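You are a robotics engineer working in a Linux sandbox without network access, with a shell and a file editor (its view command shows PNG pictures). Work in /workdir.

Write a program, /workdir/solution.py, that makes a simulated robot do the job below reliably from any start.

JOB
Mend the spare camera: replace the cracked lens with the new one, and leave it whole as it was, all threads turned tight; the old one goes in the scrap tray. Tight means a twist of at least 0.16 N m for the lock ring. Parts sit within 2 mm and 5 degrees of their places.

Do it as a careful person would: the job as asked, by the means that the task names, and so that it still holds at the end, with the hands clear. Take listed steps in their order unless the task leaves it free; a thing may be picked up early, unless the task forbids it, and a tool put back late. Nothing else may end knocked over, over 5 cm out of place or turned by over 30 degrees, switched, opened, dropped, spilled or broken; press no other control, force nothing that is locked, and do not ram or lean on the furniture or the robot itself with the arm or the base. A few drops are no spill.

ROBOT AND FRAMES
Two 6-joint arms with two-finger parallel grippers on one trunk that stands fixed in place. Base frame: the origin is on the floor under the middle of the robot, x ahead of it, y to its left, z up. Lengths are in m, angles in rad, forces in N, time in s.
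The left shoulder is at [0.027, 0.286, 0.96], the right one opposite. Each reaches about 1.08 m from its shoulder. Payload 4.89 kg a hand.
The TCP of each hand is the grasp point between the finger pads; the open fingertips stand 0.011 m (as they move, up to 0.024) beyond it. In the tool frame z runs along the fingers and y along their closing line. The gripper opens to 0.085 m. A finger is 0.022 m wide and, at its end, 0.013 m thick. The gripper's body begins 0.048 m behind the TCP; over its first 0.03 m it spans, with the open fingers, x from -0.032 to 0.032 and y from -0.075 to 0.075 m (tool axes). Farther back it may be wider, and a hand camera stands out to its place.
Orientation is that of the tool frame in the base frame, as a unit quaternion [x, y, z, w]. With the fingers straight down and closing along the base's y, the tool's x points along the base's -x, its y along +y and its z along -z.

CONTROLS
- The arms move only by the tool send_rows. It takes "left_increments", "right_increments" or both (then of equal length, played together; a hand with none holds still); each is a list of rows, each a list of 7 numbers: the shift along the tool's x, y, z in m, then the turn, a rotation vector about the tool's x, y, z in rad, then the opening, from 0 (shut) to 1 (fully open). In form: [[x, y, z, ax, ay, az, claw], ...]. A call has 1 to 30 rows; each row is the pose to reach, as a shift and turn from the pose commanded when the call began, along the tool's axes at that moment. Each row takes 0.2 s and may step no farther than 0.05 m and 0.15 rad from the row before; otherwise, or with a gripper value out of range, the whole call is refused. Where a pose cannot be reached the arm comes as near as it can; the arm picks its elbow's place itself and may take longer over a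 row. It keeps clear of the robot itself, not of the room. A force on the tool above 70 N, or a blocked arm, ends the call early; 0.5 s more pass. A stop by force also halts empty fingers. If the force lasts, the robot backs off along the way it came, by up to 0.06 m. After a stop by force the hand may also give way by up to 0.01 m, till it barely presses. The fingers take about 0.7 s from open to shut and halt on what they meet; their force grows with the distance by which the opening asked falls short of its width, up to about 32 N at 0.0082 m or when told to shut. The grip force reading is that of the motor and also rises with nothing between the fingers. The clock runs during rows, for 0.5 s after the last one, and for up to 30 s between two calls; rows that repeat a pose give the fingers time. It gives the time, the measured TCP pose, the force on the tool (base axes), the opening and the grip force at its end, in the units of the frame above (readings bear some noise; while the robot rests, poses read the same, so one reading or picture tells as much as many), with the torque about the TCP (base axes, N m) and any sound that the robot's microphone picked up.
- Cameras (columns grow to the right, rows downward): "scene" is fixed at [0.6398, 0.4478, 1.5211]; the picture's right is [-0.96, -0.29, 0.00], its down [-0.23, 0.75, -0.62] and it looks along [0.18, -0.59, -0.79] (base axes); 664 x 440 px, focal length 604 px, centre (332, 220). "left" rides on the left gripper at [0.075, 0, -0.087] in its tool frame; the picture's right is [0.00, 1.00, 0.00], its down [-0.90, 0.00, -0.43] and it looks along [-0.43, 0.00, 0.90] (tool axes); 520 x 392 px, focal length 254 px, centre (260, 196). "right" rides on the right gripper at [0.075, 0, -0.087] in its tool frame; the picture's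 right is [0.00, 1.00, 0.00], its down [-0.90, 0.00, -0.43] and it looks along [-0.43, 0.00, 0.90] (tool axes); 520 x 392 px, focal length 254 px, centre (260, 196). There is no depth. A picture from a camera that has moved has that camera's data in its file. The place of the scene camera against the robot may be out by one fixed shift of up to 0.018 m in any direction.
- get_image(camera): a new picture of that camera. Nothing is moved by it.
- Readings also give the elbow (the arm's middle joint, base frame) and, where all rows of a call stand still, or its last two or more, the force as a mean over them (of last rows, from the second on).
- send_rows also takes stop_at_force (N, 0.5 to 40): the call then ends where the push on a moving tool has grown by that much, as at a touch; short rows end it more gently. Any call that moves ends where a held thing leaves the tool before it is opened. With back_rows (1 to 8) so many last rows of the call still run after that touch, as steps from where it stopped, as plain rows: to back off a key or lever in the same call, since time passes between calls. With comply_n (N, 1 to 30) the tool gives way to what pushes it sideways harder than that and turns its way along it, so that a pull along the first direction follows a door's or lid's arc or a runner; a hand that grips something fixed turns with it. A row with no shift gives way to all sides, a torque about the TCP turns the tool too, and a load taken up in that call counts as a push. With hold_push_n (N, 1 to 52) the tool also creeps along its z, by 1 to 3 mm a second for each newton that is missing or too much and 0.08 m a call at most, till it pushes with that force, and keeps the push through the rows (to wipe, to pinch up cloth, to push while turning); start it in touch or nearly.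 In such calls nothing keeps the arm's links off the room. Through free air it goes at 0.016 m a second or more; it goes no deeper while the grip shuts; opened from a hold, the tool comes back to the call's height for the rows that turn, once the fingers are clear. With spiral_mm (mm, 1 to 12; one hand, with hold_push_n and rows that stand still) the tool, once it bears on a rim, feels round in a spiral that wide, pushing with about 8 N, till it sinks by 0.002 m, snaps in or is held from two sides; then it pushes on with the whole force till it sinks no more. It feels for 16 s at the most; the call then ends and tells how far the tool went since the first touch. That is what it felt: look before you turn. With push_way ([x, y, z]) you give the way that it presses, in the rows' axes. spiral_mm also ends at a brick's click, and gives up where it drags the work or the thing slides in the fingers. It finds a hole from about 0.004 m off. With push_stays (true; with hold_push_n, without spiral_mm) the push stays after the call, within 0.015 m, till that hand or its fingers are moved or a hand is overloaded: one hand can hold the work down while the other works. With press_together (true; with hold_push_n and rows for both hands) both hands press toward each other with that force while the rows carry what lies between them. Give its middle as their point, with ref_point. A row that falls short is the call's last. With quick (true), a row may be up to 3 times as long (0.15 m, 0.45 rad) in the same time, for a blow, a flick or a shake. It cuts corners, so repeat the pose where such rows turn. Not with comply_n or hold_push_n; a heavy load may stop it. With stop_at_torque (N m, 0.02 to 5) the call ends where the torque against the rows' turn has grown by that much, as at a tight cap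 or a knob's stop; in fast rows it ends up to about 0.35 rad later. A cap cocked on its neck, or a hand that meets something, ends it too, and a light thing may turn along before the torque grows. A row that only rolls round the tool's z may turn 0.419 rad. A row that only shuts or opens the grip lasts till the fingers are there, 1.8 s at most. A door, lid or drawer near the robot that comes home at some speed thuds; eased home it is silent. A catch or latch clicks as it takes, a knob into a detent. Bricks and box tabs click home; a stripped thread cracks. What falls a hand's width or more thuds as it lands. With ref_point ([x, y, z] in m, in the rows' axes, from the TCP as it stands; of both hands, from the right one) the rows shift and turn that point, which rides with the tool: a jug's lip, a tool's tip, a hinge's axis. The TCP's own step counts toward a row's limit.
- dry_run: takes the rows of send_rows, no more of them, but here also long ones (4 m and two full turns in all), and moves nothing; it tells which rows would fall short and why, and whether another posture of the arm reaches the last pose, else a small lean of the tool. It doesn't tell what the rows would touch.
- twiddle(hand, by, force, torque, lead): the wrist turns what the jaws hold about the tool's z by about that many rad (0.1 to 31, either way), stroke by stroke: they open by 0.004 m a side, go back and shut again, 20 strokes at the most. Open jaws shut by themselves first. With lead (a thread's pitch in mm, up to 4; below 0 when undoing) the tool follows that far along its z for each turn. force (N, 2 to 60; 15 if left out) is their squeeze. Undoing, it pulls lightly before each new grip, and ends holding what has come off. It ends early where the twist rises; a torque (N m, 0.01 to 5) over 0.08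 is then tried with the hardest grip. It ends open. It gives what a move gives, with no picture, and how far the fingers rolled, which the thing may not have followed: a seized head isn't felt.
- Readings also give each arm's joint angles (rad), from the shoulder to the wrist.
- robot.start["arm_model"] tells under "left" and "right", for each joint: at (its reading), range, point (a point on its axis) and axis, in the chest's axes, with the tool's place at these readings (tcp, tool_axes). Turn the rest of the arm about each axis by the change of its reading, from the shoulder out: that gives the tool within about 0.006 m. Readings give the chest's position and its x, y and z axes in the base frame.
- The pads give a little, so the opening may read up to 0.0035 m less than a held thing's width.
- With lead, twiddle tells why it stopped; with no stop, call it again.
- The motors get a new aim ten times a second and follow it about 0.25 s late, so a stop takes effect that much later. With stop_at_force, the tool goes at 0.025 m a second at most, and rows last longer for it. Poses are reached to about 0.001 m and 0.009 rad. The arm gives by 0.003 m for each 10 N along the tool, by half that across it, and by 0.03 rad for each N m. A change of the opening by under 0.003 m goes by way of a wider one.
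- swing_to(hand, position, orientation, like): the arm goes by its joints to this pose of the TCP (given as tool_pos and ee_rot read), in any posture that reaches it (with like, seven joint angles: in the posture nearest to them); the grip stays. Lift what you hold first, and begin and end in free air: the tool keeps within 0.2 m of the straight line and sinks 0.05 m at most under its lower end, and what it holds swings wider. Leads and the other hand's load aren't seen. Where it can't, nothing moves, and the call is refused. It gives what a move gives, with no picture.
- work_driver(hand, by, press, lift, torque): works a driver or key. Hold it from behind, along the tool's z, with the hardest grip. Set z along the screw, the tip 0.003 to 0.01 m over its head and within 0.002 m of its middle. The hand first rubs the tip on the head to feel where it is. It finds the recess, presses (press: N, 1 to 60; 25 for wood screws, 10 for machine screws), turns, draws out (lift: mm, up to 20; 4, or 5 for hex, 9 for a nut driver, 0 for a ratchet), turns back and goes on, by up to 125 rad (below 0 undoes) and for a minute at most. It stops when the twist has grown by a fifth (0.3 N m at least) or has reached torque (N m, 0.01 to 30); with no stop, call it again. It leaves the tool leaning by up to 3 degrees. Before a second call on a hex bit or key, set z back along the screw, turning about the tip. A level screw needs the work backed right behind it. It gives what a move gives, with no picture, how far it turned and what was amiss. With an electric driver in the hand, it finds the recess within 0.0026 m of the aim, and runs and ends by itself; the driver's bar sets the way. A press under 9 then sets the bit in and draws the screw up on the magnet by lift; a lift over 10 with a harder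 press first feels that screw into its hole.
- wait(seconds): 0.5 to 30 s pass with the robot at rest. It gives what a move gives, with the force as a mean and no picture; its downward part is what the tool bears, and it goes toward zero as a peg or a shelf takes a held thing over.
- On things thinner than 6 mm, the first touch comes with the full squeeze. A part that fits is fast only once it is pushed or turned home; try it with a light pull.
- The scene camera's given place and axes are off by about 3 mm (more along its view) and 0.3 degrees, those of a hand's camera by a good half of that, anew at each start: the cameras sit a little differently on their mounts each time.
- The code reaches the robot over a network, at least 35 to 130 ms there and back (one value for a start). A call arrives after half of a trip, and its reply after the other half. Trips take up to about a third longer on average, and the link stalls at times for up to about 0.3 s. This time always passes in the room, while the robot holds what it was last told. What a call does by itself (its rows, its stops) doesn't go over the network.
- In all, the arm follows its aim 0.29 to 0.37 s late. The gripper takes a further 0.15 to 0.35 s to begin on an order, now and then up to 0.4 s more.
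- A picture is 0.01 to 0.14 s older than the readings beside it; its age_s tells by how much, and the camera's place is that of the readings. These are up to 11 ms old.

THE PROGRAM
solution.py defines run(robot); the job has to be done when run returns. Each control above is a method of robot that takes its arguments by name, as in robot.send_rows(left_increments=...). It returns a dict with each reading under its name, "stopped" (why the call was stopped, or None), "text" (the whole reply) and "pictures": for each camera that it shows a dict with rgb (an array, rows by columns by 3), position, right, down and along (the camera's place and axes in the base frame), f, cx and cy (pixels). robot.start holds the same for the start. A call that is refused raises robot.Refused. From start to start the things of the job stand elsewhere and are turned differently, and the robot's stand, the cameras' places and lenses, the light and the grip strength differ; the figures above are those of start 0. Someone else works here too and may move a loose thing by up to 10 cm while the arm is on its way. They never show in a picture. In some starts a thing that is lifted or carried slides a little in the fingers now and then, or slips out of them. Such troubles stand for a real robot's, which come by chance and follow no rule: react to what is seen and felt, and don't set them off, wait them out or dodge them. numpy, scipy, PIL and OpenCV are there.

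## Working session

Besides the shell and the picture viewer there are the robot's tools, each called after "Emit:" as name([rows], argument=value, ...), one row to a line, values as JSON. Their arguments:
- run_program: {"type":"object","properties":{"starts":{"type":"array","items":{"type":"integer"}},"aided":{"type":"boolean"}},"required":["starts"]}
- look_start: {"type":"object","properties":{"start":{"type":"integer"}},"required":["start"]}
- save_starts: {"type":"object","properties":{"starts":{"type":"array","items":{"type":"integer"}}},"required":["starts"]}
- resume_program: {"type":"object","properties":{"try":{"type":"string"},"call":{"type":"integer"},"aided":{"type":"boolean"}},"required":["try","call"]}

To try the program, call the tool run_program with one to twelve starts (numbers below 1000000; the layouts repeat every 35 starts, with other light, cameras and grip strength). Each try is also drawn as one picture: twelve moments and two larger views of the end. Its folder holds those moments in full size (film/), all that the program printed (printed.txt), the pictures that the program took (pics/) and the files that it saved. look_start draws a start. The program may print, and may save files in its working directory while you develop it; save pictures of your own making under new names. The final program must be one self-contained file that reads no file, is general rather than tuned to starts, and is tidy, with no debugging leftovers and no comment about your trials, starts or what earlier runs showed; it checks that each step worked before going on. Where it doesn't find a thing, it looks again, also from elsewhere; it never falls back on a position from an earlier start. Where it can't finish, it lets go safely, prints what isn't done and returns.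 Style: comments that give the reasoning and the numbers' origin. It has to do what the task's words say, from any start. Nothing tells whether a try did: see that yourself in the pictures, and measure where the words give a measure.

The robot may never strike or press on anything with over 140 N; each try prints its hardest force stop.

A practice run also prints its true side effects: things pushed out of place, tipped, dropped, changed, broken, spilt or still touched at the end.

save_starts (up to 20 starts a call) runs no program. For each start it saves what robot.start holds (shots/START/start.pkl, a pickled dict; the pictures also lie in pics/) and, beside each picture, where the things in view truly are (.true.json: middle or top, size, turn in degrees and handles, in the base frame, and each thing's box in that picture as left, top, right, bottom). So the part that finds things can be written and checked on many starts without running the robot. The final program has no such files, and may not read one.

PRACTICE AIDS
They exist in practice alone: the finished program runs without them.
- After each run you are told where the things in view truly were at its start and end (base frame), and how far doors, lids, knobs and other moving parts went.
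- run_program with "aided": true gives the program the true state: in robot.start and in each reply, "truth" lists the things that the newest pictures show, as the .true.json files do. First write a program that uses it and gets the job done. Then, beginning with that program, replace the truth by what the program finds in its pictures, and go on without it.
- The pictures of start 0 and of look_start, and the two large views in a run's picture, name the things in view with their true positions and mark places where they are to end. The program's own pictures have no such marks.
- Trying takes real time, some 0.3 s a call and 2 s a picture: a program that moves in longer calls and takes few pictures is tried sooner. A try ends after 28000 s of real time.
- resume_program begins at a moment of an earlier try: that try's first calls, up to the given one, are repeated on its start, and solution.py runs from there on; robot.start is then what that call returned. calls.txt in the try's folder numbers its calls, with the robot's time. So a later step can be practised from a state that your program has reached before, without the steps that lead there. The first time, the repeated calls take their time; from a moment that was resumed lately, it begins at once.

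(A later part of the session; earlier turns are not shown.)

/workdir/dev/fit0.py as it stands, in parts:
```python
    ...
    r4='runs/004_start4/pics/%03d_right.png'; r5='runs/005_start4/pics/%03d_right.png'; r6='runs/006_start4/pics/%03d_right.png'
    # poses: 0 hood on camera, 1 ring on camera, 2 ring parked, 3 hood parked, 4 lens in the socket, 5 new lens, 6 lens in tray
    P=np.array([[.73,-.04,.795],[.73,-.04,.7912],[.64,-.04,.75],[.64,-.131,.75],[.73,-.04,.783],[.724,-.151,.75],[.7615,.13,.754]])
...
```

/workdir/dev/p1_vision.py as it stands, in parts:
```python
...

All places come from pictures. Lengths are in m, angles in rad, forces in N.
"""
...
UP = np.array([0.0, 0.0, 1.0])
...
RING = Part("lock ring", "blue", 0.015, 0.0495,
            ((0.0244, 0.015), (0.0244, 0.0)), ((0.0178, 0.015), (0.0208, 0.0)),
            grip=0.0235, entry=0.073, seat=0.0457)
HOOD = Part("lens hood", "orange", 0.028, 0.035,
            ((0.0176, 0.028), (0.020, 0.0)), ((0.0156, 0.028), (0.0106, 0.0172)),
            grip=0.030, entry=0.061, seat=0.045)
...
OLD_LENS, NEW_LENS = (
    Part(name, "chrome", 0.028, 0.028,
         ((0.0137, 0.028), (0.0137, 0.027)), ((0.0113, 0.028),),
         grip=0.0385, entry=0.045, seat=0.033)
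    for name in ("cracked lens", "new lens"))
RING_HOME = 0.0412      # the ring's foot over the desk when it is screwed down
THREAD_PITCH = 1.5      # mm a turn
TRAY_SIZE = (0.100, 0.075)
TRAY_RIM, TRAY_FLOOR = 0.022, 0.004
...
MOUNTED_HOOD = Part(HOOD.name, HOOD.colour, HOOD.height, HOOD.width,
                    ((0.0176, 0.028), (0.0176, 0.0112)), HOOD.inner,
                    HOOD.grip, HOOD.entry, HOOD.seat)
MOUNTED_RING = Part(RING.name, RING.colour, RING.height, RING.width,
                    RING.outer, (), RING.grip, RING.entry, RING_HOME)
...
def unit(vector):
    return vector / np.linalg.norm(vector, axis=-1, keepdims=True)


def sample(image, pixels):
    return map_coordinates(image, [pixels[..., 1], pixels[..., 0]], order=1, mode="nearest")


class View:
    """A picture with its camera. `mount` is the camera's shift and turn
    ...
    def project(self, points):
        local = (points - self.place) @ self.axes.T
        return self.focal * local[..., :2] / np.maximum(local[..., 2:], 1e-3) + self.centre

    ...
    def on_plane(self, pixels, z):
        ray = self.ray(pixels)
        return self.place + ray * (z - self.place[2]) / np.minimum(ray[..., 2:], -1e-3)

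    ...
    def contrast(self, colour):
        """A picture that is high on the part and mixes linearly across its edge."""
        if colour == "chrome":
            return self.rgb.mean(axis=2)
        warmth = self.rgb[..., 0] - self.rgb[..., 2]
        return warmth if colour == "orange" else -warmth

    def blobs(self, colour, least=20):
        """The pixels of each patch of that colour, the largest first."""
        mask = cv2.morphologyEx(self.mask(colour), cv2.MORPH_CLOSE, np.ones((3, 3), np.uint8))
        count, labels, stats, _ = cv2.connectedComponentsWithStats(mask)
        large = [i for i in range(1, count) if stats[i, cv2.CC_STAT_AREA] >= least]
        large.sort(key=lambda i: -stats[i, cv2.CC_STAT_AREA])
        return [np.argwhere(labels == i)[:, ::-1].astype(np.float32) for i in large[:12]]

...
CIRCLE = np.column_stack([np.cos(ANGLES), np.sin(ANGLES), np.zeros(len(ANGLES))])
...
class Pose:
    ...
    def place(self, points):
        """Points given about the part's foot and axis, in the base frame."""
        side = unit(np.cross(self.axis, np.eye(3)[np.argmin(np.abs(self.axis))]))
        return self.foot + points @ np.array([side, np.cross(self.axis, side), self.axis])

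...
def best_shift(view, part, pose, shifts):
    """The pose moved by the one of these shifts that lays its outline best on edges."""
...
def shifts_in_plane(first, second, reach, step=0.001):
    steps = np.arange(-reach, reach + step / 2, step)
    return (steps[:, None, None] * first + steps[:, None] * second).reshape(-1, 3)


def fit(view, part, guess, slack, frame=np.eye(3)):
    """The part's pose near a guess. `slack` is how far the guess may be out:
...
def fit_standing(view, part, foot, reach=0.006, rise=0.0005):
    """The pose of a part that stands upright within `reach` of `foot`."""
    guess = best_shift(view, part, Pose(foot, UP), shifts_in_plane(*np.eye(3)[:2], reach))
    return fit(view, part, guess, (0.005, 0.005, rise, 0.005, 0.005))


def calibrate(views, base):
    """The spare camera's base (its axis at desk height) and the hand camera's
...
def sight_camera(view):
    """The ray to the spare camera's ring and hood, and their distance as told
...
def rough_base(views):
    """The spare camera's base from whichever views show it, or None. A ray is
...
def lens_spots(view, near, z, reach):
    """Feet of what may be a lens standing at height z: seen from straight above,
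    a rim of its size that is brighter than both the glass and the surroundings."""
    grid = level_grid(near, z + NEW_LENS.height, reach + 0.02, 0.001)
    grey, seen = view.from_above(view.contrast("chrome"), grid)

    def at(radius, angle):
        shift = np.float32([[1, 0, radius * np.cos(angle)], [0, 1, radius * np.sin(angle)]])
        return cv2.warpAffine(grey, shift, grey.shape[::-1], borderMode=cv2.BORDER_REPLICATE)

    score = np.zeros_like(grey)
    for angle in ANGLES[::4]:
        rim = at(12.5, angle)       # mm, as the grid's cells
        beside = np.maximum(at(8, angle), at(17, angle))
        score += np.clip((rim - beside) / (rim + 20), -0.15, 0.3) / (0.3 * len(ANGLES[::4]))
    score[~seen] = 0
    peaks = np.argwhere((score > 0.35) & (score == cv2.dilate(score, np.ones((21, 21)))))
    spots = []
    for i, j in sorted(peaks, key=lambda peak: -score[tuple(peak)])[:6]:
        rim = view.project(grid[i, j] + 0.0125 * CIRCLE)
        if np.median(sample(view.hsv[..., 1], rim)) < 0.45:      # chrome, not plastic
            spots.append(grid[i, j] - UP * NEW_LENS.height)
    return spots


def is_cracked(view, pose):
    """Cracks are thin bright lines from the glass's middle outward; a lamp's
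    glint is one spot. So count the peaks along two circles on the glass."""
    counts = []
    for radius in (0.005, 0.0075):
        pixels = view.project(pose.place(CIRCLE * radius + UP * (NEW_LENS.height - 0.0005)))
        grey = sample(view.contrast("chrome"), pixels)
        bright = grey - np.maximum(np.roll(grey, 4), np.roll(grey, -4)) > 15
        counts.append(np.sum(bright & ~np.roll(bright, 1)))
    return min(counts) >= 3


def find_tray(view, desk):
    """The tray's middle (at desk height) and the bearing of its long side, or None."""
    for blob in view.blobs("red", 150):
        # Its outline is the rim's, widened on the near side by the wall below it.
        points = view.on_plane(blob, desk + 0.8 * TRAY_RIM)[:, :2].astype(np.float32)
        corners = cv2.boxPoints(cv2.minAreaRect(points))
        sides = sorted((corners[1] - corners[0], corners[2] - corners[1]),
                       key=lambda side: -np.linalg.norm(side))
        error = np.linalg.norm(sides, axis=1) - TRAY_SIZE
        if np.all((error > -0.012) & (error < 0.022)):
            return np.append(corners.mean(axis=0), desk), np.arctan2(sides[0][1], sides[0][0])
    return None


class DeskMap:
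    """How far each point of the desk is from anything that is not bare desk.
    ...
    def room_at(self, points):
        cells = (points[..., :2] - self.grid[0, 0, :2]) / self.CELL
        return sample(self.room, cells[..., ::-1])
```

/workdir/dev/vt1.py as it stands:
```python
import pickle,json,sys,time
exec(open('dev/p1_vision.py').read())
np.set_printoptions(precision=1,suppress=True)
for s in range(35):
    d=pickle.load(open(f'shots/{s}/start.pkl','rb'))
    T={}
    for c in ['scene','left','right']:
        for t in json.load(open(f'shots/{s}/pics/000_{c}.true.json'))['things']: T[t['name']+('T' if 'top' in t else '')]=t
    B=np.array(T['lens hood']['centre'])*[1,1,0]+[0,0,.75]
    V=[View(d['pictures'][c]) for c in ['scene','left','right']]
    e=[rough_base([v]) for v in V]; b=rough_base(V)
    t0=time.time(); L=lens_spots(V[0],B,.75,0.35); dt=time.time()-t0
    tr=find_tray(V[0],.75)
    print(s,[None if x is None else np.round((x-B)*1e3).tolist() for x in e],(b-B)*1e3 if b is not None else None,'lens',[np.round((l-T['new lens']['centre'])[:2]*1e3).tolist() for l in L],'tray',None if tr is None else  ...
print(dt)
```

```bash
cd /workdir; python3 - <<'E'
s=open('dev/p1_vision.py').read()
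a=s.index("    score[~seen] = 0\n"); b=s.index("def is_cracked")
s=s[:a]+'''    score = cv2.GaussianBlur(score, (0, 0), 1.0) * seen
    spots = []
    for _ in range(20):
        i, j = np.unravel_index(score.argmax(), score.shape)
        if score[i, j] < 0.3:
            break
        rim = view.project(grid[i, j] + 0.0125 * CIRCLE)
        glass = view.project(grid[i, j] + np.vstack([0.004 * CIRCLE, 0.008 * CIRCLE]))
        blueness = view.contrast("blue") / (view.rgb[..., 2] + 20)
        navy = np.percentile(sample(blueness, glass), 75) - np.median(sample(blueness, rim))
        # A grey rim round a bluer glass: this rules out keys, screws and the plastics.
        if np.median(sample(view.hsv[..., 1], rim)) < 0.45 and navy > 0.08:
            spots.append(grid[i, j] - UP * NEW_LENS.height)
        cv2.circle(score, (int(j), int(i)), 20, 0, -1)
    return spots


'''+s[b:]
s=s.replace('''        # Its outline is the rim's, widened on the near side by the wall below it.
        points = view.on_plane(blob, desk + 0.8 * TRAY_RIM)[:, :2].astype(np.float32)
''','''        # Seen at a slant, the walls widen its outline evenly about half their height.
        points = view.on_plane(blob, desk + 0.6 * TRAY_RIM)[:, :2].astype(np.float32)
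        ray = view.ray(blob.mean(axis=0))
        widening = TRAY_RIM * np.linalg.norm(ray[:2]) / max(-ray[2], 0.2)
''').replace("(error < 0.022))","(error < 0.014 + widening))")
open('dev/p1_vision.py','w').write(s)
E
python3 dev/vt1.py | sed 's/.*lens/lens/' | tr '\n' ' ' | sed 's/array//g; s/\.0//g'
cat > dev/p2_arm.py <<'E'


# --------------------------------------------------------------------------
# Moving an arm
# --------------------------------------------------------------------------

class Unfinished(Exception):
    """The job cannot go on; the text says why."""


class Dropped(Exception):
    """The part is no longer between the fingers."""


FULL_OPENING = 0.085
# Shift per 0.2 s row. The arm's error grows with its speed: about 2 mm after
# FAST rows, 0.5 mm after SLOW ones.
FAST, CARRY, BRISK, SLOW = 0.04, 0.02, 0.005, 0.002
TURN_STEP = 0.14            # the limit is 0.15 rad a row
# From the robot's arm model: upper arm plus forearm, the wrist's sideways and
# forward offsets, and the wrist's centre to the TCP.
ARM_LENGTH, WRIST_SIDEWAYS, WRIST_FORWARD, HAND_LENGTH = 0.817, 0.127, 0.100, 0.242
HAND_CAMERA = np.array([0.075, 0.0, -0.087])
FINGER_ROW = 228            # open fingers show below this row of a hand picture


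def tool_turn(yaw, lean):
    """Fingers down, then leaned away from the hand camera about their closing
    line, then turned about the vertical. Flat pads hold an upright cylinder at
    any such lean, and a lean outward lengthens the reach."""
    return Rotation.from_euler("ZY", [yaw, np.pi - lean])


class Arm:
    """One arm. Rows count from the commanded pose, so that pose is tracked here."""

    def __init__(self, robot, hand):
        self.robot, self.hand = robot, hand
        self.side = 1 if hand == "left" else -1
        self.shoulder = (np.array(robot.start["arm_model"][hand]["point"][0])
                         + robot.start["chest position"])
        self.mount = np.zeros(6)
        self.held = None
        self.reply = robot.start
        self.opening = min(self.read("width"), FULL_OPENING)
        self.take_measured_pose()

    def read(self, name):
        return self.reply[f"{self.hand}_{name}"]

    @property
    def tcp(self):
        return np.array(self.read("tool_pos"))

    @property
    def turn(self):
        return Rotation.from_quat(self.read("ee_rot"))

    def take_measured_pose(self):
        self.aim, self.aim_turn = self.tcp, self.turn
        _, closing, fingers = self.turn.as_matrix().T
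        yaw = np.arctan2(-closing[0], closing[1])
        # The joints tell which way round the wrist is wound.
        joints = self.read("joint angles")
        wound = self.side * (joints[-1] - joints[0])
        self.yaw = yaw + 2 * np.pi * np.round((wound - yaw) / (2 * np.pi))
        self.lean = np.arctan2(fingers[:2] @ [np.cos(yaw), np.sin(yaw)], -fingers[2])

    def bearing(self, point):
        """The direction of the arm's plane when its wrist is over that point."""
        dx, dy = (point - self.shoulder)[:2]
        return np.arctan2(dy, dx) + self.side * np.arcsin(min(1, WRIST_SIDEWAYS / np.hypot(dx, dy)))

    def spare_reach(self, tcp, yaw=0.0, lean=0.0):
        """How far the arm is from being stretched straight at this pose."""
        fingers = np.array([np.sin(lean) * np.cos(yaw), np.sin(lean) * np.sin(yaw), -np.cos(lean)])
        wrist = tcp - HAND_LENGTH * fingers
        bearing = self.bearing(wrist)
        outward = np.array([np.cos(bearing), np.sin(bearing), 0.0])
        offset = wrist - self.shoulder
        link = unit(np.array([-fingers[2], fingers @ outward]))
        return ARM_LENGTH - np.linalg.norm([offset @ outward, offset[2]] - WRIST_FORWARD * link)

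    def send(self, rows, **options):
        self.reply = self.robot.send_rows(**{f"{self.hand}_increments": rows}, **options)

    def row(self, tcp, turn):
        back = self.aim_turn.inv()
        values = [*back.apply(tcp - self.aim), *(back * turn).as_rotvec(), self.opening / FULL_OPENING]
        return [float(value) for value in values]

    def check_hold(self):
        # The opening may read 3.5 mm under a held thing's width.
        if self.held and self.read("width") < self.held.width - 0.006:
            part, self.held = self.held, None
            raise Dropped(part.name)

    def go(self, tcp, yaw=None, lean=None, step=FAST, opening=None, guard=None, rest=0):
        """Move in a straight line. With `guard` (N) stop at a touch; `rest` rows
        let the arm come to rest for a picture. True if it got there."""
        begin = np.array([*self.aim, self.yaw, self.lean])
        end = np.array([*tcp, self.yaw if yaw is None else yaw, self.lean if lean is None else lean])
        if opening is not None:
            self.opening = min(opening, FULL_OPENING)
        count = int(np.ceil(max(np.linalg.norm((end - begin)[:3]) / step,
                                np.linalg.norm((end - begin)[3:]) / TURN_STEP, 1)))
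        path = [begin + (end - begin) * (i + 1) / count for i in range(count)] + [end] * rest
        # At most 20 rows a call, so that no row turns by more than half a circle.
        for first in range(0, len(path), 20):
            poses = path[first:first + 20]
            self.send([self.row(pose[:3], tool_turn(*pose[3:])) for pose in poses],
                      **({"stop_at_force": guard} if guard else {}))
            if self.reply["stopped"] or np.linalg.norm(self.tcp - poses[-1][:3]) > 0.006:
                self.take_measured_pose()
                self.check_hold()
                return False
            self.aim, (self.yaw, self.lean) = poses[-1][:3], poses[-1][3:]
            self.aim_turn = tool_turn(self.yaw, self.lean)
            self.check_hold()
        if step <= BRISK:
            # After slow rows the reading is near the true commanded pose; this
            # works off the error that stops leave in the tracked one.
            self.aim = self.aim + 0.5 * (self.tcp - self.aim)
            drift = (self.turn * self.aim_turn.inv()).as_rotvec()
            self.aim_turn = Rotation.from_rotvec(0.5 * drift) * self.aim_turn
        return True

    def go_to_height(self, z, **options):
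        return self.go([*self.aim[:2], z], **options)

    def set_fingers(self, opening):
        self.opening = min(opening, FULL_OPENING)
        self.send([self.row(self.aim, self.aim_turn)] * 2)
        if self.reply["stopped"]:
            self.take_measured_pose()

    def grasp(self, part):
        """Shut the fingers; True if what they hold is as wide as the part."""
        self.set_fingers(0.0)
        if abs(self.read("width") - part.width) < 0.004:
            self.held = part
        return self.held is not None

    def release(self, gap=0.007):
        self.held = None
        self.set_fingers(self.read("width") + 2 * gap)

    def feel_in(self, spiral_mm):
        """Press straight down and circle till the held part finds its fit."""
        down = [float(value) for value in self.turn.inv().apply(-UP)]
        self.send([self.row(self.aim, self.aim_turn)] * 3,
                  hold_push_n=8, spiral_mm=spiral_mm, push_way=down)
        self.take_measured_pose()
        self.check_hold()

    def twiddle(self, by, torque):
        """Turn the ring, following its thread. How far it went, and why it stopped."""
        self.reply = self.robot.twiddle(hand=self.hand, by=by, force=30, torque=torque,
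                                        lead=float(np.sign(by) * THREAD_PITCH))
        self.take_measured_pose()
        self.opening = min(self.read("width"), FULL_OPENING)
        return abs(float(self.reply.get("fingers rolled", 0))), self.reply["stopped"] or ""

    def look(self):
        picture = self.robot.get_image(camera=self.hand)["pictures"][self.hand]
        return View(picture, self.mount, FINGER_ROW)

    def vantage(self, point, distance):
        """A pose (tcp, yaw, lean) whose picture shows the point from that far,
        well above the fingers: 0.17 rad off the tool's axis is about row 125."""
        sight = np.array([-np.sin(0.17), 0.0, np.cos(0.17)])
        for lean in np.arange(0, 1.0, 0.05):
            yaw = self.bearing(point) if lean else 0.0
            tcp = point - tool_turn(yaw, lean).apply(HAND_CAMERA + distance * sight)
            if self.spare_reach(tcp, yaw, lean) > 0.012:
                break
        return tcp, yaw, lean
E
cat > dev/p3_job.py <<'E'


# --------------------------------------------------------------------------
# The job
# --------------------------------------------------------------------------

TRAVEL = 0.110          # TCP over the desk: a held ring clears the hood by 13 mm
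FINGER_REACH = 0.024    # the fingertips past the TCP, at most
FINGER_GAP = 0.009      # between an open finger and the part
TOUCH = 3.0             # N; the force readings scatter by 0.5
LEAST_SPARE_REACH = 0.005
TIGHT = 0.32            # N m, twice what the job asks, as the readings scatter by 0.03
ATTEMPTS = 6


class Job:
    def __init__(self, robot):
        self.robot = robot
        self.arms = [Arm(robot, hand) for hand in ("right", "left")]
        self.arm = self.arms[0]     # the arm that works on the camera
        self.base = None            # the spare camera's axis, at desk height
        self.tray = None
        self.last_seen = {}         # part name -> foot

    @property
    def desk(self):
        return self.base[2]

    def over(self, point, height):
        return np.array([point[0], point[1], self.desk + height])

    # ---- getting about ----

    def travel(self, arm, tcp, yaw, lean, rest=0):
        """Up, across and down, clear of the camera and of all that lies on the desk."""
        level = self.desk + TRAVEL
        step = CARRY if arm.held else FAST
        if arm.aim[2] < level - 0.002:
            arm.go_to_height(level, step=BRISK if arm.held else CARRY)
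        across = np.array([tcp[0], tcp[1], max(tcp[2], level)])
        there = arm.go(across, yaw, lean, step=step, rest=rest if tcp[2] >= level else 0)
        if there and tcp[2] < level:
            there = arm.go(tcp, step=0.01, guard=2 * TOUCH, rest=rest)
        return there

    def stand_by(self, arm):
        """Back in front of its own shoulder, out of the other arm's way."""
        if self.base is not None and arm.aim[2] < self.desk + TRAVEL - 0.002:
            arm.go_to_height(self.desk + TRAVEL, step=CARRY)
        arm.go(arm.shoulder + [0.42, -0.06 * arm.side, 0.10], 0.0, 0.0)

    def look_at(self, arm, point, distance):
        if not arm.held:
            arm.opening = FULL_OPENING
        self.travel(arm, *arm.vantage(point, distance), rest=1)
        return arm.look()

    def survey(self):
        """Views of the desk round the camera, each taken when asked for."""
        inward = unit((self.arm.shoulder - self.base) * [1, 1, 0])
        sideways = np.cross(UP, inward)
        for shift in (0 * inward, 0.12 * inward, 0.18 * sideways, -0.18 * sideways, -0.10 * inward):
            yield self.look_at(self.arm, self.base + shift, 0.30)
        self.stand_by(self.arm)
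        yield View(self.robot.get_image(camera="scene")["pictures"]["scene"])

    # ---- finding the camera ----

    def sightings(self):
        """Sets of views that may show the spare camera: the first pictures, then
        new ones with the arms out of the way, then from the hands leaning out."""
        yield [View(picture) for picture in self.robot.start["pictures"].values()]
        for arm in self.arms:
            self.stand_by(arm)
        scene = View(self.robot.get_image(camera="scene")["pictures"]["scene"])
        yield [scene] + [arm.look() for arm in self.arms]
        for yaw in (0.5, 0.0):
            for arm in self.arms:
                arm.go(arm.shoulder + [0.55, -0.20 * arm.side, 0.12], -arm.side * yaw, 0.45, rest=1)
            yield [arm.look() for arm in self.arms]

    def find_camera(self):
        for views in self.sightings():
            self.base = rough_base(views)
            if self.base is not None and self.measure_camera(views):
                return
        raise Unfinished("the spare camera was not found")

    def measure_camera(self, far_views):
        """Choose the arm, and find the camera's axis to a few tenths of a millimetre."""
        # Everything but the old lens's last trip is done by one arm. The new
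        # lens decides between two that both reach the camera with ease.
        lens = [spot for view in far_views[:1] for spot in lens_spots(view, self.base, self.desk, 0.3)]

        def fitness(arm):
            spare = arm.spare_reach(self.over(self.base, TRAVEL))
            to_lens = arm.spare_reach(self.over(lens[0], TRAVEL)) if lens else 0.0
            return min(spare, 0.03) + 0.1 * to_lens + 0.001 * spare

        self.arm = max(self.arms, key=fitness)
        for distance in (0.28, 0.20):
            self.arm = max(self.arms, key=fitness) if distance > 0.25 else self.arm
            for other in self.arms:
                if other is not self.arm:
                    self.stand_by(other)
            view = self.look_at(self.arm, self.over(self.base, 0.06), distance)
            if sight_camera(view) is None:
                return False
            self.base = rough_base([*far_views, view])
        guess = fit_standing(view, MOUNTED_HOOD, self.over(self.base, HOOD.seat), 0.02, 0.015)
        self.base = guess.foot - UP * HOOD.seat
        arm, views = self.arm, [view]
        # One leaning view settles the height; the turned ones the axis.
        bearing = arm.bearing(self.base)
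        slanted = self.over(self.base, 0.06) - tool_turn(bearing, 0.5).apply([0, 0, 0.075])
        arm.go(slanted, bearing, 0.5, rest=2)
        views.append(arm.look())
        for yaw in (1.8, 0.0, -1.8):
            arm.go(self.over(self.base, TRAVEL), yaw, 0.0, rest=2)
            views.append(arm.look())
        self.base, mount, quality = calibrate(views, self.base)
        print(f"camera at {self.base.round(4)}, {arm.hand} arm, fit {quality:.2f}, mount {(mount * 1e3).round(1)}")
        if quality < 0.45:
            return False
        arm.mount = mount
        return True

    # ---- finding the loose things ----

    def find_tray(self):
        for view in self.survey():
            found = find_tray(view, self.desk)
            if found:
                self.tray = found
                return
        raise Unfinished("the scrap tray was not found")

    def in_tray(self, point):
        if self.tray is None:
            return False
        middle, bearing = self.tray
        local = Rotation.from_euler("z", -bearing).apply(point - middle)
        return np.all(np.abs(local[:2]) < np.array(TRAY_SIZE) / 2)

    def candidates(self, view, part):
        """Rough feet of what may be that part standing on the desk."""
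        if part.colour == "chrome":
            return [spot for spot in lens_spots(view, self.base, self.desk, 0.38)
                    if np.linalg.norm(spot - self.base) > 0.04 and not self.in_tray(spot)]
        spots = []
        for blob in view.blobs(part.colour, 60):
            points = view.on_plane(blob, self.desk + part.height / 2).astype(np.float32)
            middle, radius = cv2.minEnclosingCircle(points[:, :2].copy())
            if 0.6 < 2 * radius / part.width < 1.9 and np.linalg.norm(middle - self.base[:2]) < 0.5:
                spots.append(self.over(middle, 0.0))
        return spots

    def confirm(self, view, part, spot):
        pose = fit_standing(view, part, spot, 0.012)
        if pose.quality < 0.55:
            return None
        if part.colour == "chrome" and is_cracked(view, pose) != (part is OLD_LENS):
            return None
        return pose

    def find_part(self, arm, part):
        """The part's pose on the desk, and the close view that shows it."""
        def views():
            if part.name in self.last_seen:
                yield self.look_at(arm, self.over(self.last_seen[part.name], 0.0), 0.25)
            yield from self.survey()

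        for view in views():
            for spot in self.candidates(view, part)[:3]:
                close = view
                off_middle = np.linalg.norm(view.project(spot) - [view.centre[0], 125])
                if np.linalg.norm(view.place - spot) > 0.27 or off_middle > 35:
                    close = self.look_at(arm, spot, 0.25)
                    spot = min(self.candidates(close, part), default=spot,
                               key=lambda other: np.linalg.norm(other - spot))
                pose = self.confirm(close, part, spot)
                if pose:
                    self.last_seen[part.name] = pose.foot
                    return pose, close
        raise Unfinished(f"the {part.name} was not found")

    # ---- choosing how to hold ----

    def least_lean(self, arm, point, yaw=None):
        """The least lean that lets the arm travel over that point."""
        yaw = arm.bearing(point) if yaw is None else yaw
        for lean in np.arange(0, 0.8, 0.025):
            if arm.spare_reach(self.over(point, TRAVEL), yaw, lean) > LEAST_SPARE_REACH:
                return lean
        return np.inf

    def best_stance(self, arm, part, foot, desk_map):
        """The yaw and lean that leave the fingers most room and lean the least."""
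        out = part.width / 2 + FINGER_GAP
        # A finger is 22 mm wide; its links, higher up, stand out by 30 mm more.
        prints = np.array([[x, side * (out + y), 0] for side in (-1, 1)
                           for x in (-0.011, 0.011) for y in (0.003, 0.013, 0.03)])
        best = None
        for yaw in np.arange(-1.5, 1.51, 0.15):
            lean = self.least_lean(arm, foot, yaw)
            turn = Rotation.from_euler("z", yaw)
            room = desk_map.room_at(foot + turn.apply(prints))
            # The hand's body is 0.15 m across and must pass the camera's hood.
            body = foot + turn.apply([[0, y, 0] for y in (-0.075, -0.05, 0.05, 0.075)])
            passing = np.linalg.norm((body - self.base)[:, :2], axis=1).min()
            cost = (3 * lean + 0.1 * abs(yaw) + 100 * np.clip(0.01 - room, 0, None).mean()
                    + 30 * max(0.0, 0.05 - passing))
            if best is None or cost < best[0]:
                best = cost, yaw, lean
        if not np.isfinite(best[0]):
            raise Unfinished(f"the {part.name} is out of reach")
        return best[1:]

    def free_spots(self, part):
        """Stances (foot, yaw) on bare desk near the camera, the best first."""
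        views = [view for view, _ in zip(self.survey(), range(2))]
        desk_map = DeskMap(views, self.base, 0.26)
        points = desk_map.grid[::3, ::3].reshape(-1, 3)
        room = desk_map.room_at(points)
        distance = np.linalg.norm(points - self.base, axis=1)
        cost = distance + 4 * np.clip(0.07 - room, 0, None)
        spots = []
        for i in np.argsort(cost):
            if (room[i] > part.width / 2 + 0.012 and distance[i] > 0.09
                    and all(np.linalg.norm(points[i] - other) > 0.05 for other, _ in spots)
                    and self.arm.spare_reach(self.over(points[i], TRAVEL)) > 0.015):
                spots.append((points[i], self.best_stance(self.arm, part, points[i], desk_map)[0]))
                if len(spots) == 3:
                    break
        if not spots:
            raise Unfinished(f"no free place on the desk for the {part.name}")
        return spots

    # ---- picking up and putting down ----

    def held_pose(self, arm):
        """Where the held part is now, since it may have slid in the fingers.
        The pads keep it centred between them and leave the other ways free."""
        part, view = arm.held, arm.look()
        closing = arm.turn.apply([0, 1, 0])
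        frame = np.array([np.cross(closing, UP), closing, UP])
        guess = Pose(arm.tcp - UP * part.grip, UP)
        best = None
        for start in (guess, best_shift(view, part, guess, shifts_in_plane(frame[0], UP, 0.014))):
            pose = fit(view, part, start, (0.004, 0.0005, 0.004, 0.01, 0.08), frame)
            if best is None or pose.quality > best.quality:
                best = pose
        print("  held", part.name, ((best.foot - guess.foot) @ frame.T * 1e3).round(1), (best.axis @ frame.T).round(3), round(best.quality, 2))
        return best if best.quality > 0.4 else guess

    def pick_from_desk(self, arm, part):
        """Someone may move the part meanwhile, so look again from just above it
        and once more before the fingers shut."""
        for _ in range(ATTEMPTS):
            pose, view = self.find_part(arm, part)
            own_outline = np.vstack([pose.place(CIRCLE * part.outer[-1][0] + UP * height)
                                     for height in (0, part.height)])
            yaw, lean = self.best_stance(arm, part, pose.foot,
                                         DeskMap([view], pose.foot, 0.11, own_outline))
            arm.opening = part.width + 2 * FINGER_GAP
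            above = self.over(pose.foot, part.height + FINGER_REACH + 0.008)
            if not self.travel(arm, above, yaw, lean, rest=1):
                continue
            pose = fit_standing(arm.look(), part, pose.foot, 0.004)
            if pose.quality < 0.45:
                continue
            # A leaning fingertip reaches lower with its corner.
            grip = self.over(pose.foot, part.grip + 0.005 * lean)
            if not arm.go(grip, step=0.003, guard=TOUCH):
                continue
            pose = fit_standing(arm.look(), part, pose.foot, 0.004)
            if pose.quality < 0.45 or np.linalg.norm((pose.foot - arm.tcp)[:2]) > 0.003:
                continue
            if arm.grasp(part):
                arm.go_to_height(self.desk + TRAVEL, step=0.01)
                return
            arm.set_fingers(part.width + 2 * FINGER_GAP)
        raise Unfinished(f"the {part.name} could not be picked up")

    def pick_from_camera(self, arm, part, yaw=0.0, lean=0.0):
        for _ in range(3):
            arm.opening = part.width + 2 * FINGER_GAP
            grip = self.over(self.base, part.seat + part.grip + 0.005 * lean)
            self.travel(arm, grip + UP * 0.012, yaw, lean)
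            if arm.go(grip, step=SLOW, guard=TOUCH) and arm.grasp(part):
                self.draw_off(arm)
                return
            arm.set_fingers(part.width + 2 * FINGER_GAP)
        raise Unfinished(f"the {part.name} could not be taken from the camera")

    def draw_off(self, arm):
        """Lift the held part straight off the camera; it should come freely."""
        for _ in range(3):
            if arm.go(self.over(self.base, TRAVEL), step=0.003, guard=12):
                return
        raise Unfinished(f"the {arm.held.name} sticks on the camera")

    def put_down(self, arm, spot, yaw, lean, gap=0.007):
        """Lower the held part till it stands at `spot`, and let go. False, with
        the part still held, if it meets something else or nothing."""
        part = arm.held
        self.travel(arm, self.over(spot, TRAVEL), yaw, lean, rest=1)
        offset = self.held_pose(arm).foot - arm.tcp
        goal = spot - offset
        touched = not (arm.go(goal + UP * 0.012, step=BRISK, guard=TOUCH)
                       and arm.go(goal - UP * 0.012, step=SLOW, guard=TOUCH))
        if not touched or arm.tcp[2] > goal[2] + 0.008:
            return False
        self.last_seen[part.name] = spot
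        arm.release(gap)
        arm.go_to_height(self.desk + TRAVEL, step=0.01)
        return True

    def set_aside(self, spots):
        part = self.arm.held
        for spot, yaw in spots:
            if self.put_down(self.arm, spot, yaw, 0.0):
                return
        raise Unfinished(f"the {part.name} could not be set down")

    # ---- the steps ----

    def reach_round_ring(self, foot_height):
        arm = self.arm
        arm.opening = RING.width + 2 * 0.007
        grip = self.over(self.base, foot_height + RING.grip - 0.001)
        self.travel(arm, grip + UP * 0.010, 0.0, 0.0)
        if not arm.go(grip, step=0.0015, guard=2 * TOUCH):
            raise Unfinished("the fingers do not get round the lock ring")

    def unscrew_ring(self):
        """Ends with the ring free of its thread, in the hand."""
        arm = self.arm
        self.reach_round_ring(RING_HOME)
        for torque in (0.6, 0.6, 0.8, 0.8, 1.0):
            _, reason = arm.twiddle(-31, torque)
            if "come off" in reason:
                arm.held, arm.opening = RING, 0.0
                return
        raise Unfinished("the lock ring does not come off")

    def remove_ring(self):
        spots = self.free_spots(RING)
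        self.unscrew_ring()
        self.draw_off(self.arm)
        self.set_aside(spots)

    def remove_hood(self):
        spots = self.free_spots(HOOD)
        self.pick_from_camera(self.arm, HOOD)
        self.set_aside(spots)

    def scrap_old_lens(self):
        self.find_tray()
        middle, long_side = self.tray

        def lean_needed(arm):
            return max(self.least_lean(arm, point) for point in (self.base, middle))

        # The other arm takes over only if it saves a good deal of lean.
        arm = min(self.arms, key=lambda arm: lean_needed(arm) + 0.2 * (arm is not self.arm))
        lean = lean_needed(arm)
        if not np.isfinite(lean):
            raise Unfinished("the scrap tray is out of reach")
        if arm is not self.arm:
            self.stand_by(self.arm)
        self.pick_from_camera(arm, OLD_LENS, arm.bearing(self.base) if lean else 0.0, lean)
        # Open along the tray's length, as far as the reach allows.
        yaws = [yaw for yaw in np.arange(-1.6, 1.61, 0.1)
                if self.least_lean(arm, middle, yaw) <= lean] or [arm.bearing(middle)]
        yaw = min(yaws, key=lambda yaw: abs(np.cos(yaw - long_side)))
        if not self.put_down(arm, middle + UP * TRAY_FLOOR, yaw, lean, gap=0.004):
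            raise Unfinished("the cracked lens could not be set in the tray")
        if arm is not self.arm:
            self.stand_by(arm)

    def seat(self, arm):
        """Lower the held part onto the camera and let go; False if it will not go."""
        part = arm.held
        yaw = arm.bearing(self.base) if arm.lean > 0.02 else 0.0
        self.travel(arm, self.over(self.base, TRAVEL), yaw, arm.lean, rest=1)
        for attempt in range(3):
            pose = self.held_pose(arm)
            offset = pose.foot - arm.tcp
            goal = self.over(self.base, part.seat) - offset
            entry = self.over(self.base, part.entry) - offset
            arm.go(entry + UP * 0.006, step=BRISK, guard=TOUCH)
            for _ in range(3):
                arm.go(goal - UP * 0.004, step=0.0012, guard=TOUCH)
                print("  above seat", round((arm.tcp[2] - goal[2]) * 1e3, 1))
                if arm.tcp[2] < goal[2] + 0.0025:
                    arm.release()
                    return True
                arm.feel_in(3 + attempt)
                goal[:2] = arm.tcp[:2]
            arm.go_to_height(self.desk + TRAVEL, step=BRISK, rest=1)
        return False

    def pose_on_camera(self, part, height):
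        arm = self.arm
        self.travel(arm, self.over(self.base, TRAVEL), 0.0, 0.0, rest=2)
        view = arm.look()
        pose = fit(view, part, Pose(self.over(self.base, height), UP), (0.0005, 0.0005, 0.004, 0.03, 0.03))
        print("  on camera", part.name, ((pose.foot - self.over(self.base, height)) * 1e3).round(1), round(pose.tilt, 3), round(pose.quality, 2))
        return pose

    def fit_part(self, part):
        self.pick_from_desk(self.arm, part)
        if not self.seat(self.arm):
            raise Unfinished(f"the {part.name} does not go on")
        self.pose_on_camera(MOUNTED_RING if part is RING else part, part.seat)

    def tighten_ring(self):
        self.reach_round_ring(RING.seat)
        for _ in range(4):
            _, reason = self.arm.twiddle(31, TIGHT)
            if "torque" in reason:
                break
        self.pose_on_camera(MOUNTED_RING, RING_HOME)

    def steps(self):
        return [("find the camera", self.find_camera),
                ("take off the lock ring", self.remove_ring),
                ("take off the hood", self.remove_hood),
                ("put the cracked lens in the tray", self.scrap_old_lens),
                ("put in the new lens", lambda: self.fit_part(NEW_LENS)),
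                ("put the hood back", lambda: self.fit_part(HOOD)),
                ("put the lock ring back", lambda: self.fit_part(RING)),
                ("tighten the lock ring", self.tighten_ring)]


def run(robot):
    job = Job(robot)
    steps = job.steps()
    while steps:
        try:
            steps[0][1]()
        except (Unfinished, Dropped) as trouble:
            print(f"Stopped: {trouble!r}. Not done: " + "; ".join(name for name, _ in steps))
            if isinstance(trouble, Dropped):
                robot.wait(seconds=3)
                for view in job.survey():
                    pass
            break
        print("Done:", steps.pop(0)[0])
    job.stand_by(job.arm)
E
cat > dev/p9_log.py <<'E'


_run = run
class _Log:
    def __init__(s, r):
        s.r=r; s.start=r.start; s.Refused=r.Refused; s.n=0; s.last=r.start; s.h='right'; s.prev={}
    def __getattr__(s, name):
        def call(**kw):
            rep=getattr(s.r,name)(**kw); s.n+=1
            if name=='get_image':
                out=[]
                for x in rep.get('truth') or []:
                    if 'centre' in x and x['name'] in ('new lens','cracked lens','lens hood','lock ring','scrap tray'):
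                        k={'new lens':'N','cracked lens':'C','lens hood':'H','lock ring':'R','scrap tray':'T'}[x['name']]
                        v=(tuple(x['centre']),x['tilt'])
                        rel=np.array(x['centre'])-s.last[s.h+'_tool_pos']
                        if s.prev.get(k)!=v: out.append('%s%s t%s y%s'%(k,x['centre'],x['tilt'],x['yaw'])+(' rel%s'%np.round(rel*1e3,1).tolist() if np.linalg.norm(rel)<0.05 else ''))
                        s.prev[k]=v
                print('#%d pic %s'%(s.n,kw['camera']),' '.join(out))
                return rep
            if name=='dry_run': return rep
            h=s.h=kw.get('hand') or ('left' if 'left_increments' in kw else 'right' if 'right_increments' in kw else s.h)
            s.last=rep
            opt={k:v for k,v in kw.items() if not k.endswith('increments') and k not in('hand','push_way')}
            ex=[l for l in rep['text'].split('\n') if not l.startswith(('left_','right_','clock','chest','right joints','left joints'))]
            ex=' | '.join(ex).replace("the force on the tool changed by as much as was asked; the commanded pose now lies on the row's line, as far along as the tool got",'TOUCH')
            print('#%d %s %s t%.0f %s F%s w%.1f %s %s'%(s.n,name[:4],h[0],rep['clock'],rep[h+'_tool_pos'],rep[h+'_ft_force'],rep[h+'_width']*1e3,opt or '',ex))
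            return rep
        return call
def run(robot):
    _run(_Log(robot))
E
cat > dev/mk.sh <<'E'
cd /workdir; cat dev/p1_vision.py dev/p2_arm.py dev/p3_job.py $( [ "$1" = final ] || echo dev/p9_log.py) > solution.py; python3 -m py_compile solution.py
E
bash dev/mk.sh
```

```text
lens [[-6, -24]] tray (([ -5.4, -21.7]), 0) lens [[-20, 8]] tray (([-19.7,  13.1]), 0) lens [[-18, 11]] tray (([-13.7,  15.8]), 0) lens [[2, -7]] tray (([ 2.9, -5.4]), 0) lens [[-4, 2]] tray (([-2.5,  6.3]), -1) lens [[-19, 6]] tray (([-20.4,   7.1]), 0) lens [[-4, 13]] tray (([-2.5, 16.2]), 1) lens [[-9, 0]] tray (([-7.8,  4.5]), 1) lens [[-1, 6]] tray (([-1.5,  8.3]), 0) lens [[-12, -11]] tray (([-13.9, -12.9]), 0) lens [[-3, -7]] tray (([-9.6,  0.6]), 0) lens [[4, -8]] tray (([ 1.4, -4.3]), 0) lens [[-7, -1]] tray (([-6.1,  6.2]), 0) lens [[6, -17]] tray (([  6.6, -14.2]), 0) lens [[-4, -1]] tray (([-3. ,  3.3]), 0) lens [[-16, -14]] tray (([-15.1,  -8.6]), 0) lens [[-11, -6]] tray (([-7.7, -0.4]), -1) lens [[5, 5]] tray (([ 2.8, 11.9]), 0) lens [[-15, 11]] tray (([-13.1,  14.7]), 1) lens [[-12, -3]] tray (([-10.7,  -4. ]), 0) lens [[-7, -3]] tray (([-5.1,  1. ]), -1) lens [[2, -4]] tray (([ 4.1, -0.1]), 0) lens [[-13, -11]] tray (([-17.6,  -8.4]), 1) lens [[-11, -3]] tray (([-9.2,  2.2]), 0) lens [[-6, 8]] tray (([-7.3,  8.9]), 1) lens [[8, -11]] tray (([ 8.1, -6.4]), 0) lens [[-14, 4]] tray (([-14.9,   8.8]), 0) lens [[-20, -14]] tray (([-20.4,  -9.5]), -1) lens [[-11, 8]] tray (([-5.6, 15.5]), 0) lens [[7, -1]] tray (([7.6, 4.7]), 0) lens [[5, 1]] tray (([5.7, 4.9]), 0) lens [[-4, 10]] tray (([-4.5, 17.5]), 0) lens [[5, 10]] tray (([ 7.4, 13.8]), 0) lens [[6, -10]] tray (([ 8.4, -6.8]), 0) lens [[-9, 1]] tray (([-9.9,  3.8]), 0) 0.20576143264770508 
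```

Emit:
run_program(starts=[0], aided=true)

```text
start 0: the program ran to its end; ended at 431 s after 139 calls; force stops 0; side effects: none; picture: runs/013_start0/film.png
truly, at the start (base frame, m): new lens middle [0.852, -0.151, 0.764], turned 141.0 degrees; lens hood middle [0.88, -0.04, 0.809], turned -90.0 degrees; lock ring middle [0.88, -0.04, 0.799], turned -90.0 degrees; cracked lens middle [0.88, -0.04, 0.797], turned -90.0 degrees; scrap tray top [0.91, 0.13, 0.754], turned -90.0 degrees
truly, at the end (base frame, m): new lens middle [0.88, -0.04, 0.797], turned 107.0 degrees; lens hood middle [0.88, -0.04, 0.809], turned -92.0 degrees; lock ring middle [0.88, -0.04, 0.799], turned -100.0 degrees; cracked lens middle [0.906, 0.131, 0.768], turned -69.0 degrees; scrap tray top [0.91, 0.13, 0.754], turned -90.0 degrees
96] F[0.5, 0.4, 0.1] w49.1  
#112 pic right H[0.879, -0.04, 0.809] t0 y-92.0
  on camera lens hood [ 0.   0.4 -1.4] 0.017 0.96
Done: put the hood back
#113 send r t294 [0.8102, 0.0783, 0.911] F[0.6, -0.5, 0.1] w85.4  
#114 pic right 
#115 send r t296 [0.794, 0.0726, 0.8581] F[0.4, 0.1, 0.4] w67.9  
#116 send r t300 [0.7944, 0.0711, 0.796] F[-0.5, -0.3, 0.1] w67.9 {'stop_at_force': 6.0} 
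#117 pic right 
#118 send r t302 [0.7958, 0.0721, 0.7733] F[0.3, 0.1, -0.1] w67.9 {'stop_at_force': 3.0} 
#119 pic right 
#120 send r t304 [0.7957, 0.0723, 0.7734] F[0.3, -0.4, 0.4] w49.5  
#121 send r t307 [0.7951, 0.072, 0.8592] F[0.4, 0.3, 0.1] w49.5  
#122 send r t309 [0.8807, -0.0398, 0.8596] F[0.2, 0.0, 0.0] w48.7  
#123 pic right R[0.88, -0.04, 0.844] t0 y-102.0 rel[-0.7, -0.2, -15.6]
  held lock ring [ 0.1 -0.1 -0.7] [-0.003 -0.003  1.   ] 0.82
#124 send r t310 [0.8803, -0.0401, 0.8529] F[-0.6, -0.1, 0.4] w48.7 {'stop_at_force': 3.0} 
#125 send r t315 [0.8798, -0.04, 0.8289] F[0.7, -0.1, -1.3] w48.7 {'stop_at_force': 3.0} 
#126 send r t318 [0.8806, -0.0402, 0.8192] F[0.6, 0.3, 0.0] w48.7 {'stop_at_force': 3.0} stopped in row 10 (right hand): TOUCH
  above seat -0.6
#127 send r t319 [0.8802, -0.0391, 0.8191] F[-0.2, -0.6, 0.1] w63.7  
#128 send r t321 [0.8803, -0.039, 0.8597] F[-0.6, -1.2, 1.3] w63.7  
#129 send r t322 [0.8804, -0.0391, 0.8597] F[-0.3, 0.8, -0.1] w63.7  
#130 pic right H[0.88, -0.04, 0.809] t0 y-92.0 R[0.88, -0.04, 0.803] t0 y-101.0
  on camera lock ring [ 0.2 -0.1  0.2] 0.02 0.69
Done: put the lock ring back
#131 send r t323 [0.8804, -0.0391, 0.8598] F[-0.8, -0.5, -0.6] w63.7  
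#132 send r t325 [0.8795, -0.0403, 0.8276] F[-0.4, -0.1, -0.5] w63.7 {'stop_at_force': 6.0} 
#133 send r t327 [0.8793, -0.0403, 0.8174] F[0.4, -0.1, 0.8] w63.7 {'stop_at_force': 6.0} 
#134 twid r t397 [0.8802, -0.0394, 0.8142] F[-0.3, 0.3, -0.6] w73.6 {'by': 31, 'force': 30, 'torque': 0.32, 'lead': 1.5} fingers rolled: 17.977 | strokes: 7
#135 twid r t423 [0.8804, -0.0392, 0.8145] F[-0.2, 0.4, -1.3] w72.9 {'by': 31, 'force': 30, 'torque': 0.32, 'lead': 1.5} fingers rolled: 0.663 | strokes: 2 | stopped: the twist at the wrist rose to the torque asked for
#136 send r t424 [0.8808, -0.0391, 0.8601] F[0.3, 0.8, 0.1] w73.0  
#137 send r t427 [0.8803, -0.0404, 0.8603] F[0.2, 0.2, 0.2] w73.0  
#138 pic right R[0.88, -0.04, 0.799] t0 y-100.0
  on camera lock ring [ 0.1 -0.1  0.1] 0.012 0.65
Done: tighten the lock ring
#139 send r t431 [0.48, -0.3598, 1.0584] F[1.3, 0.2, 0.5] w73.0
```

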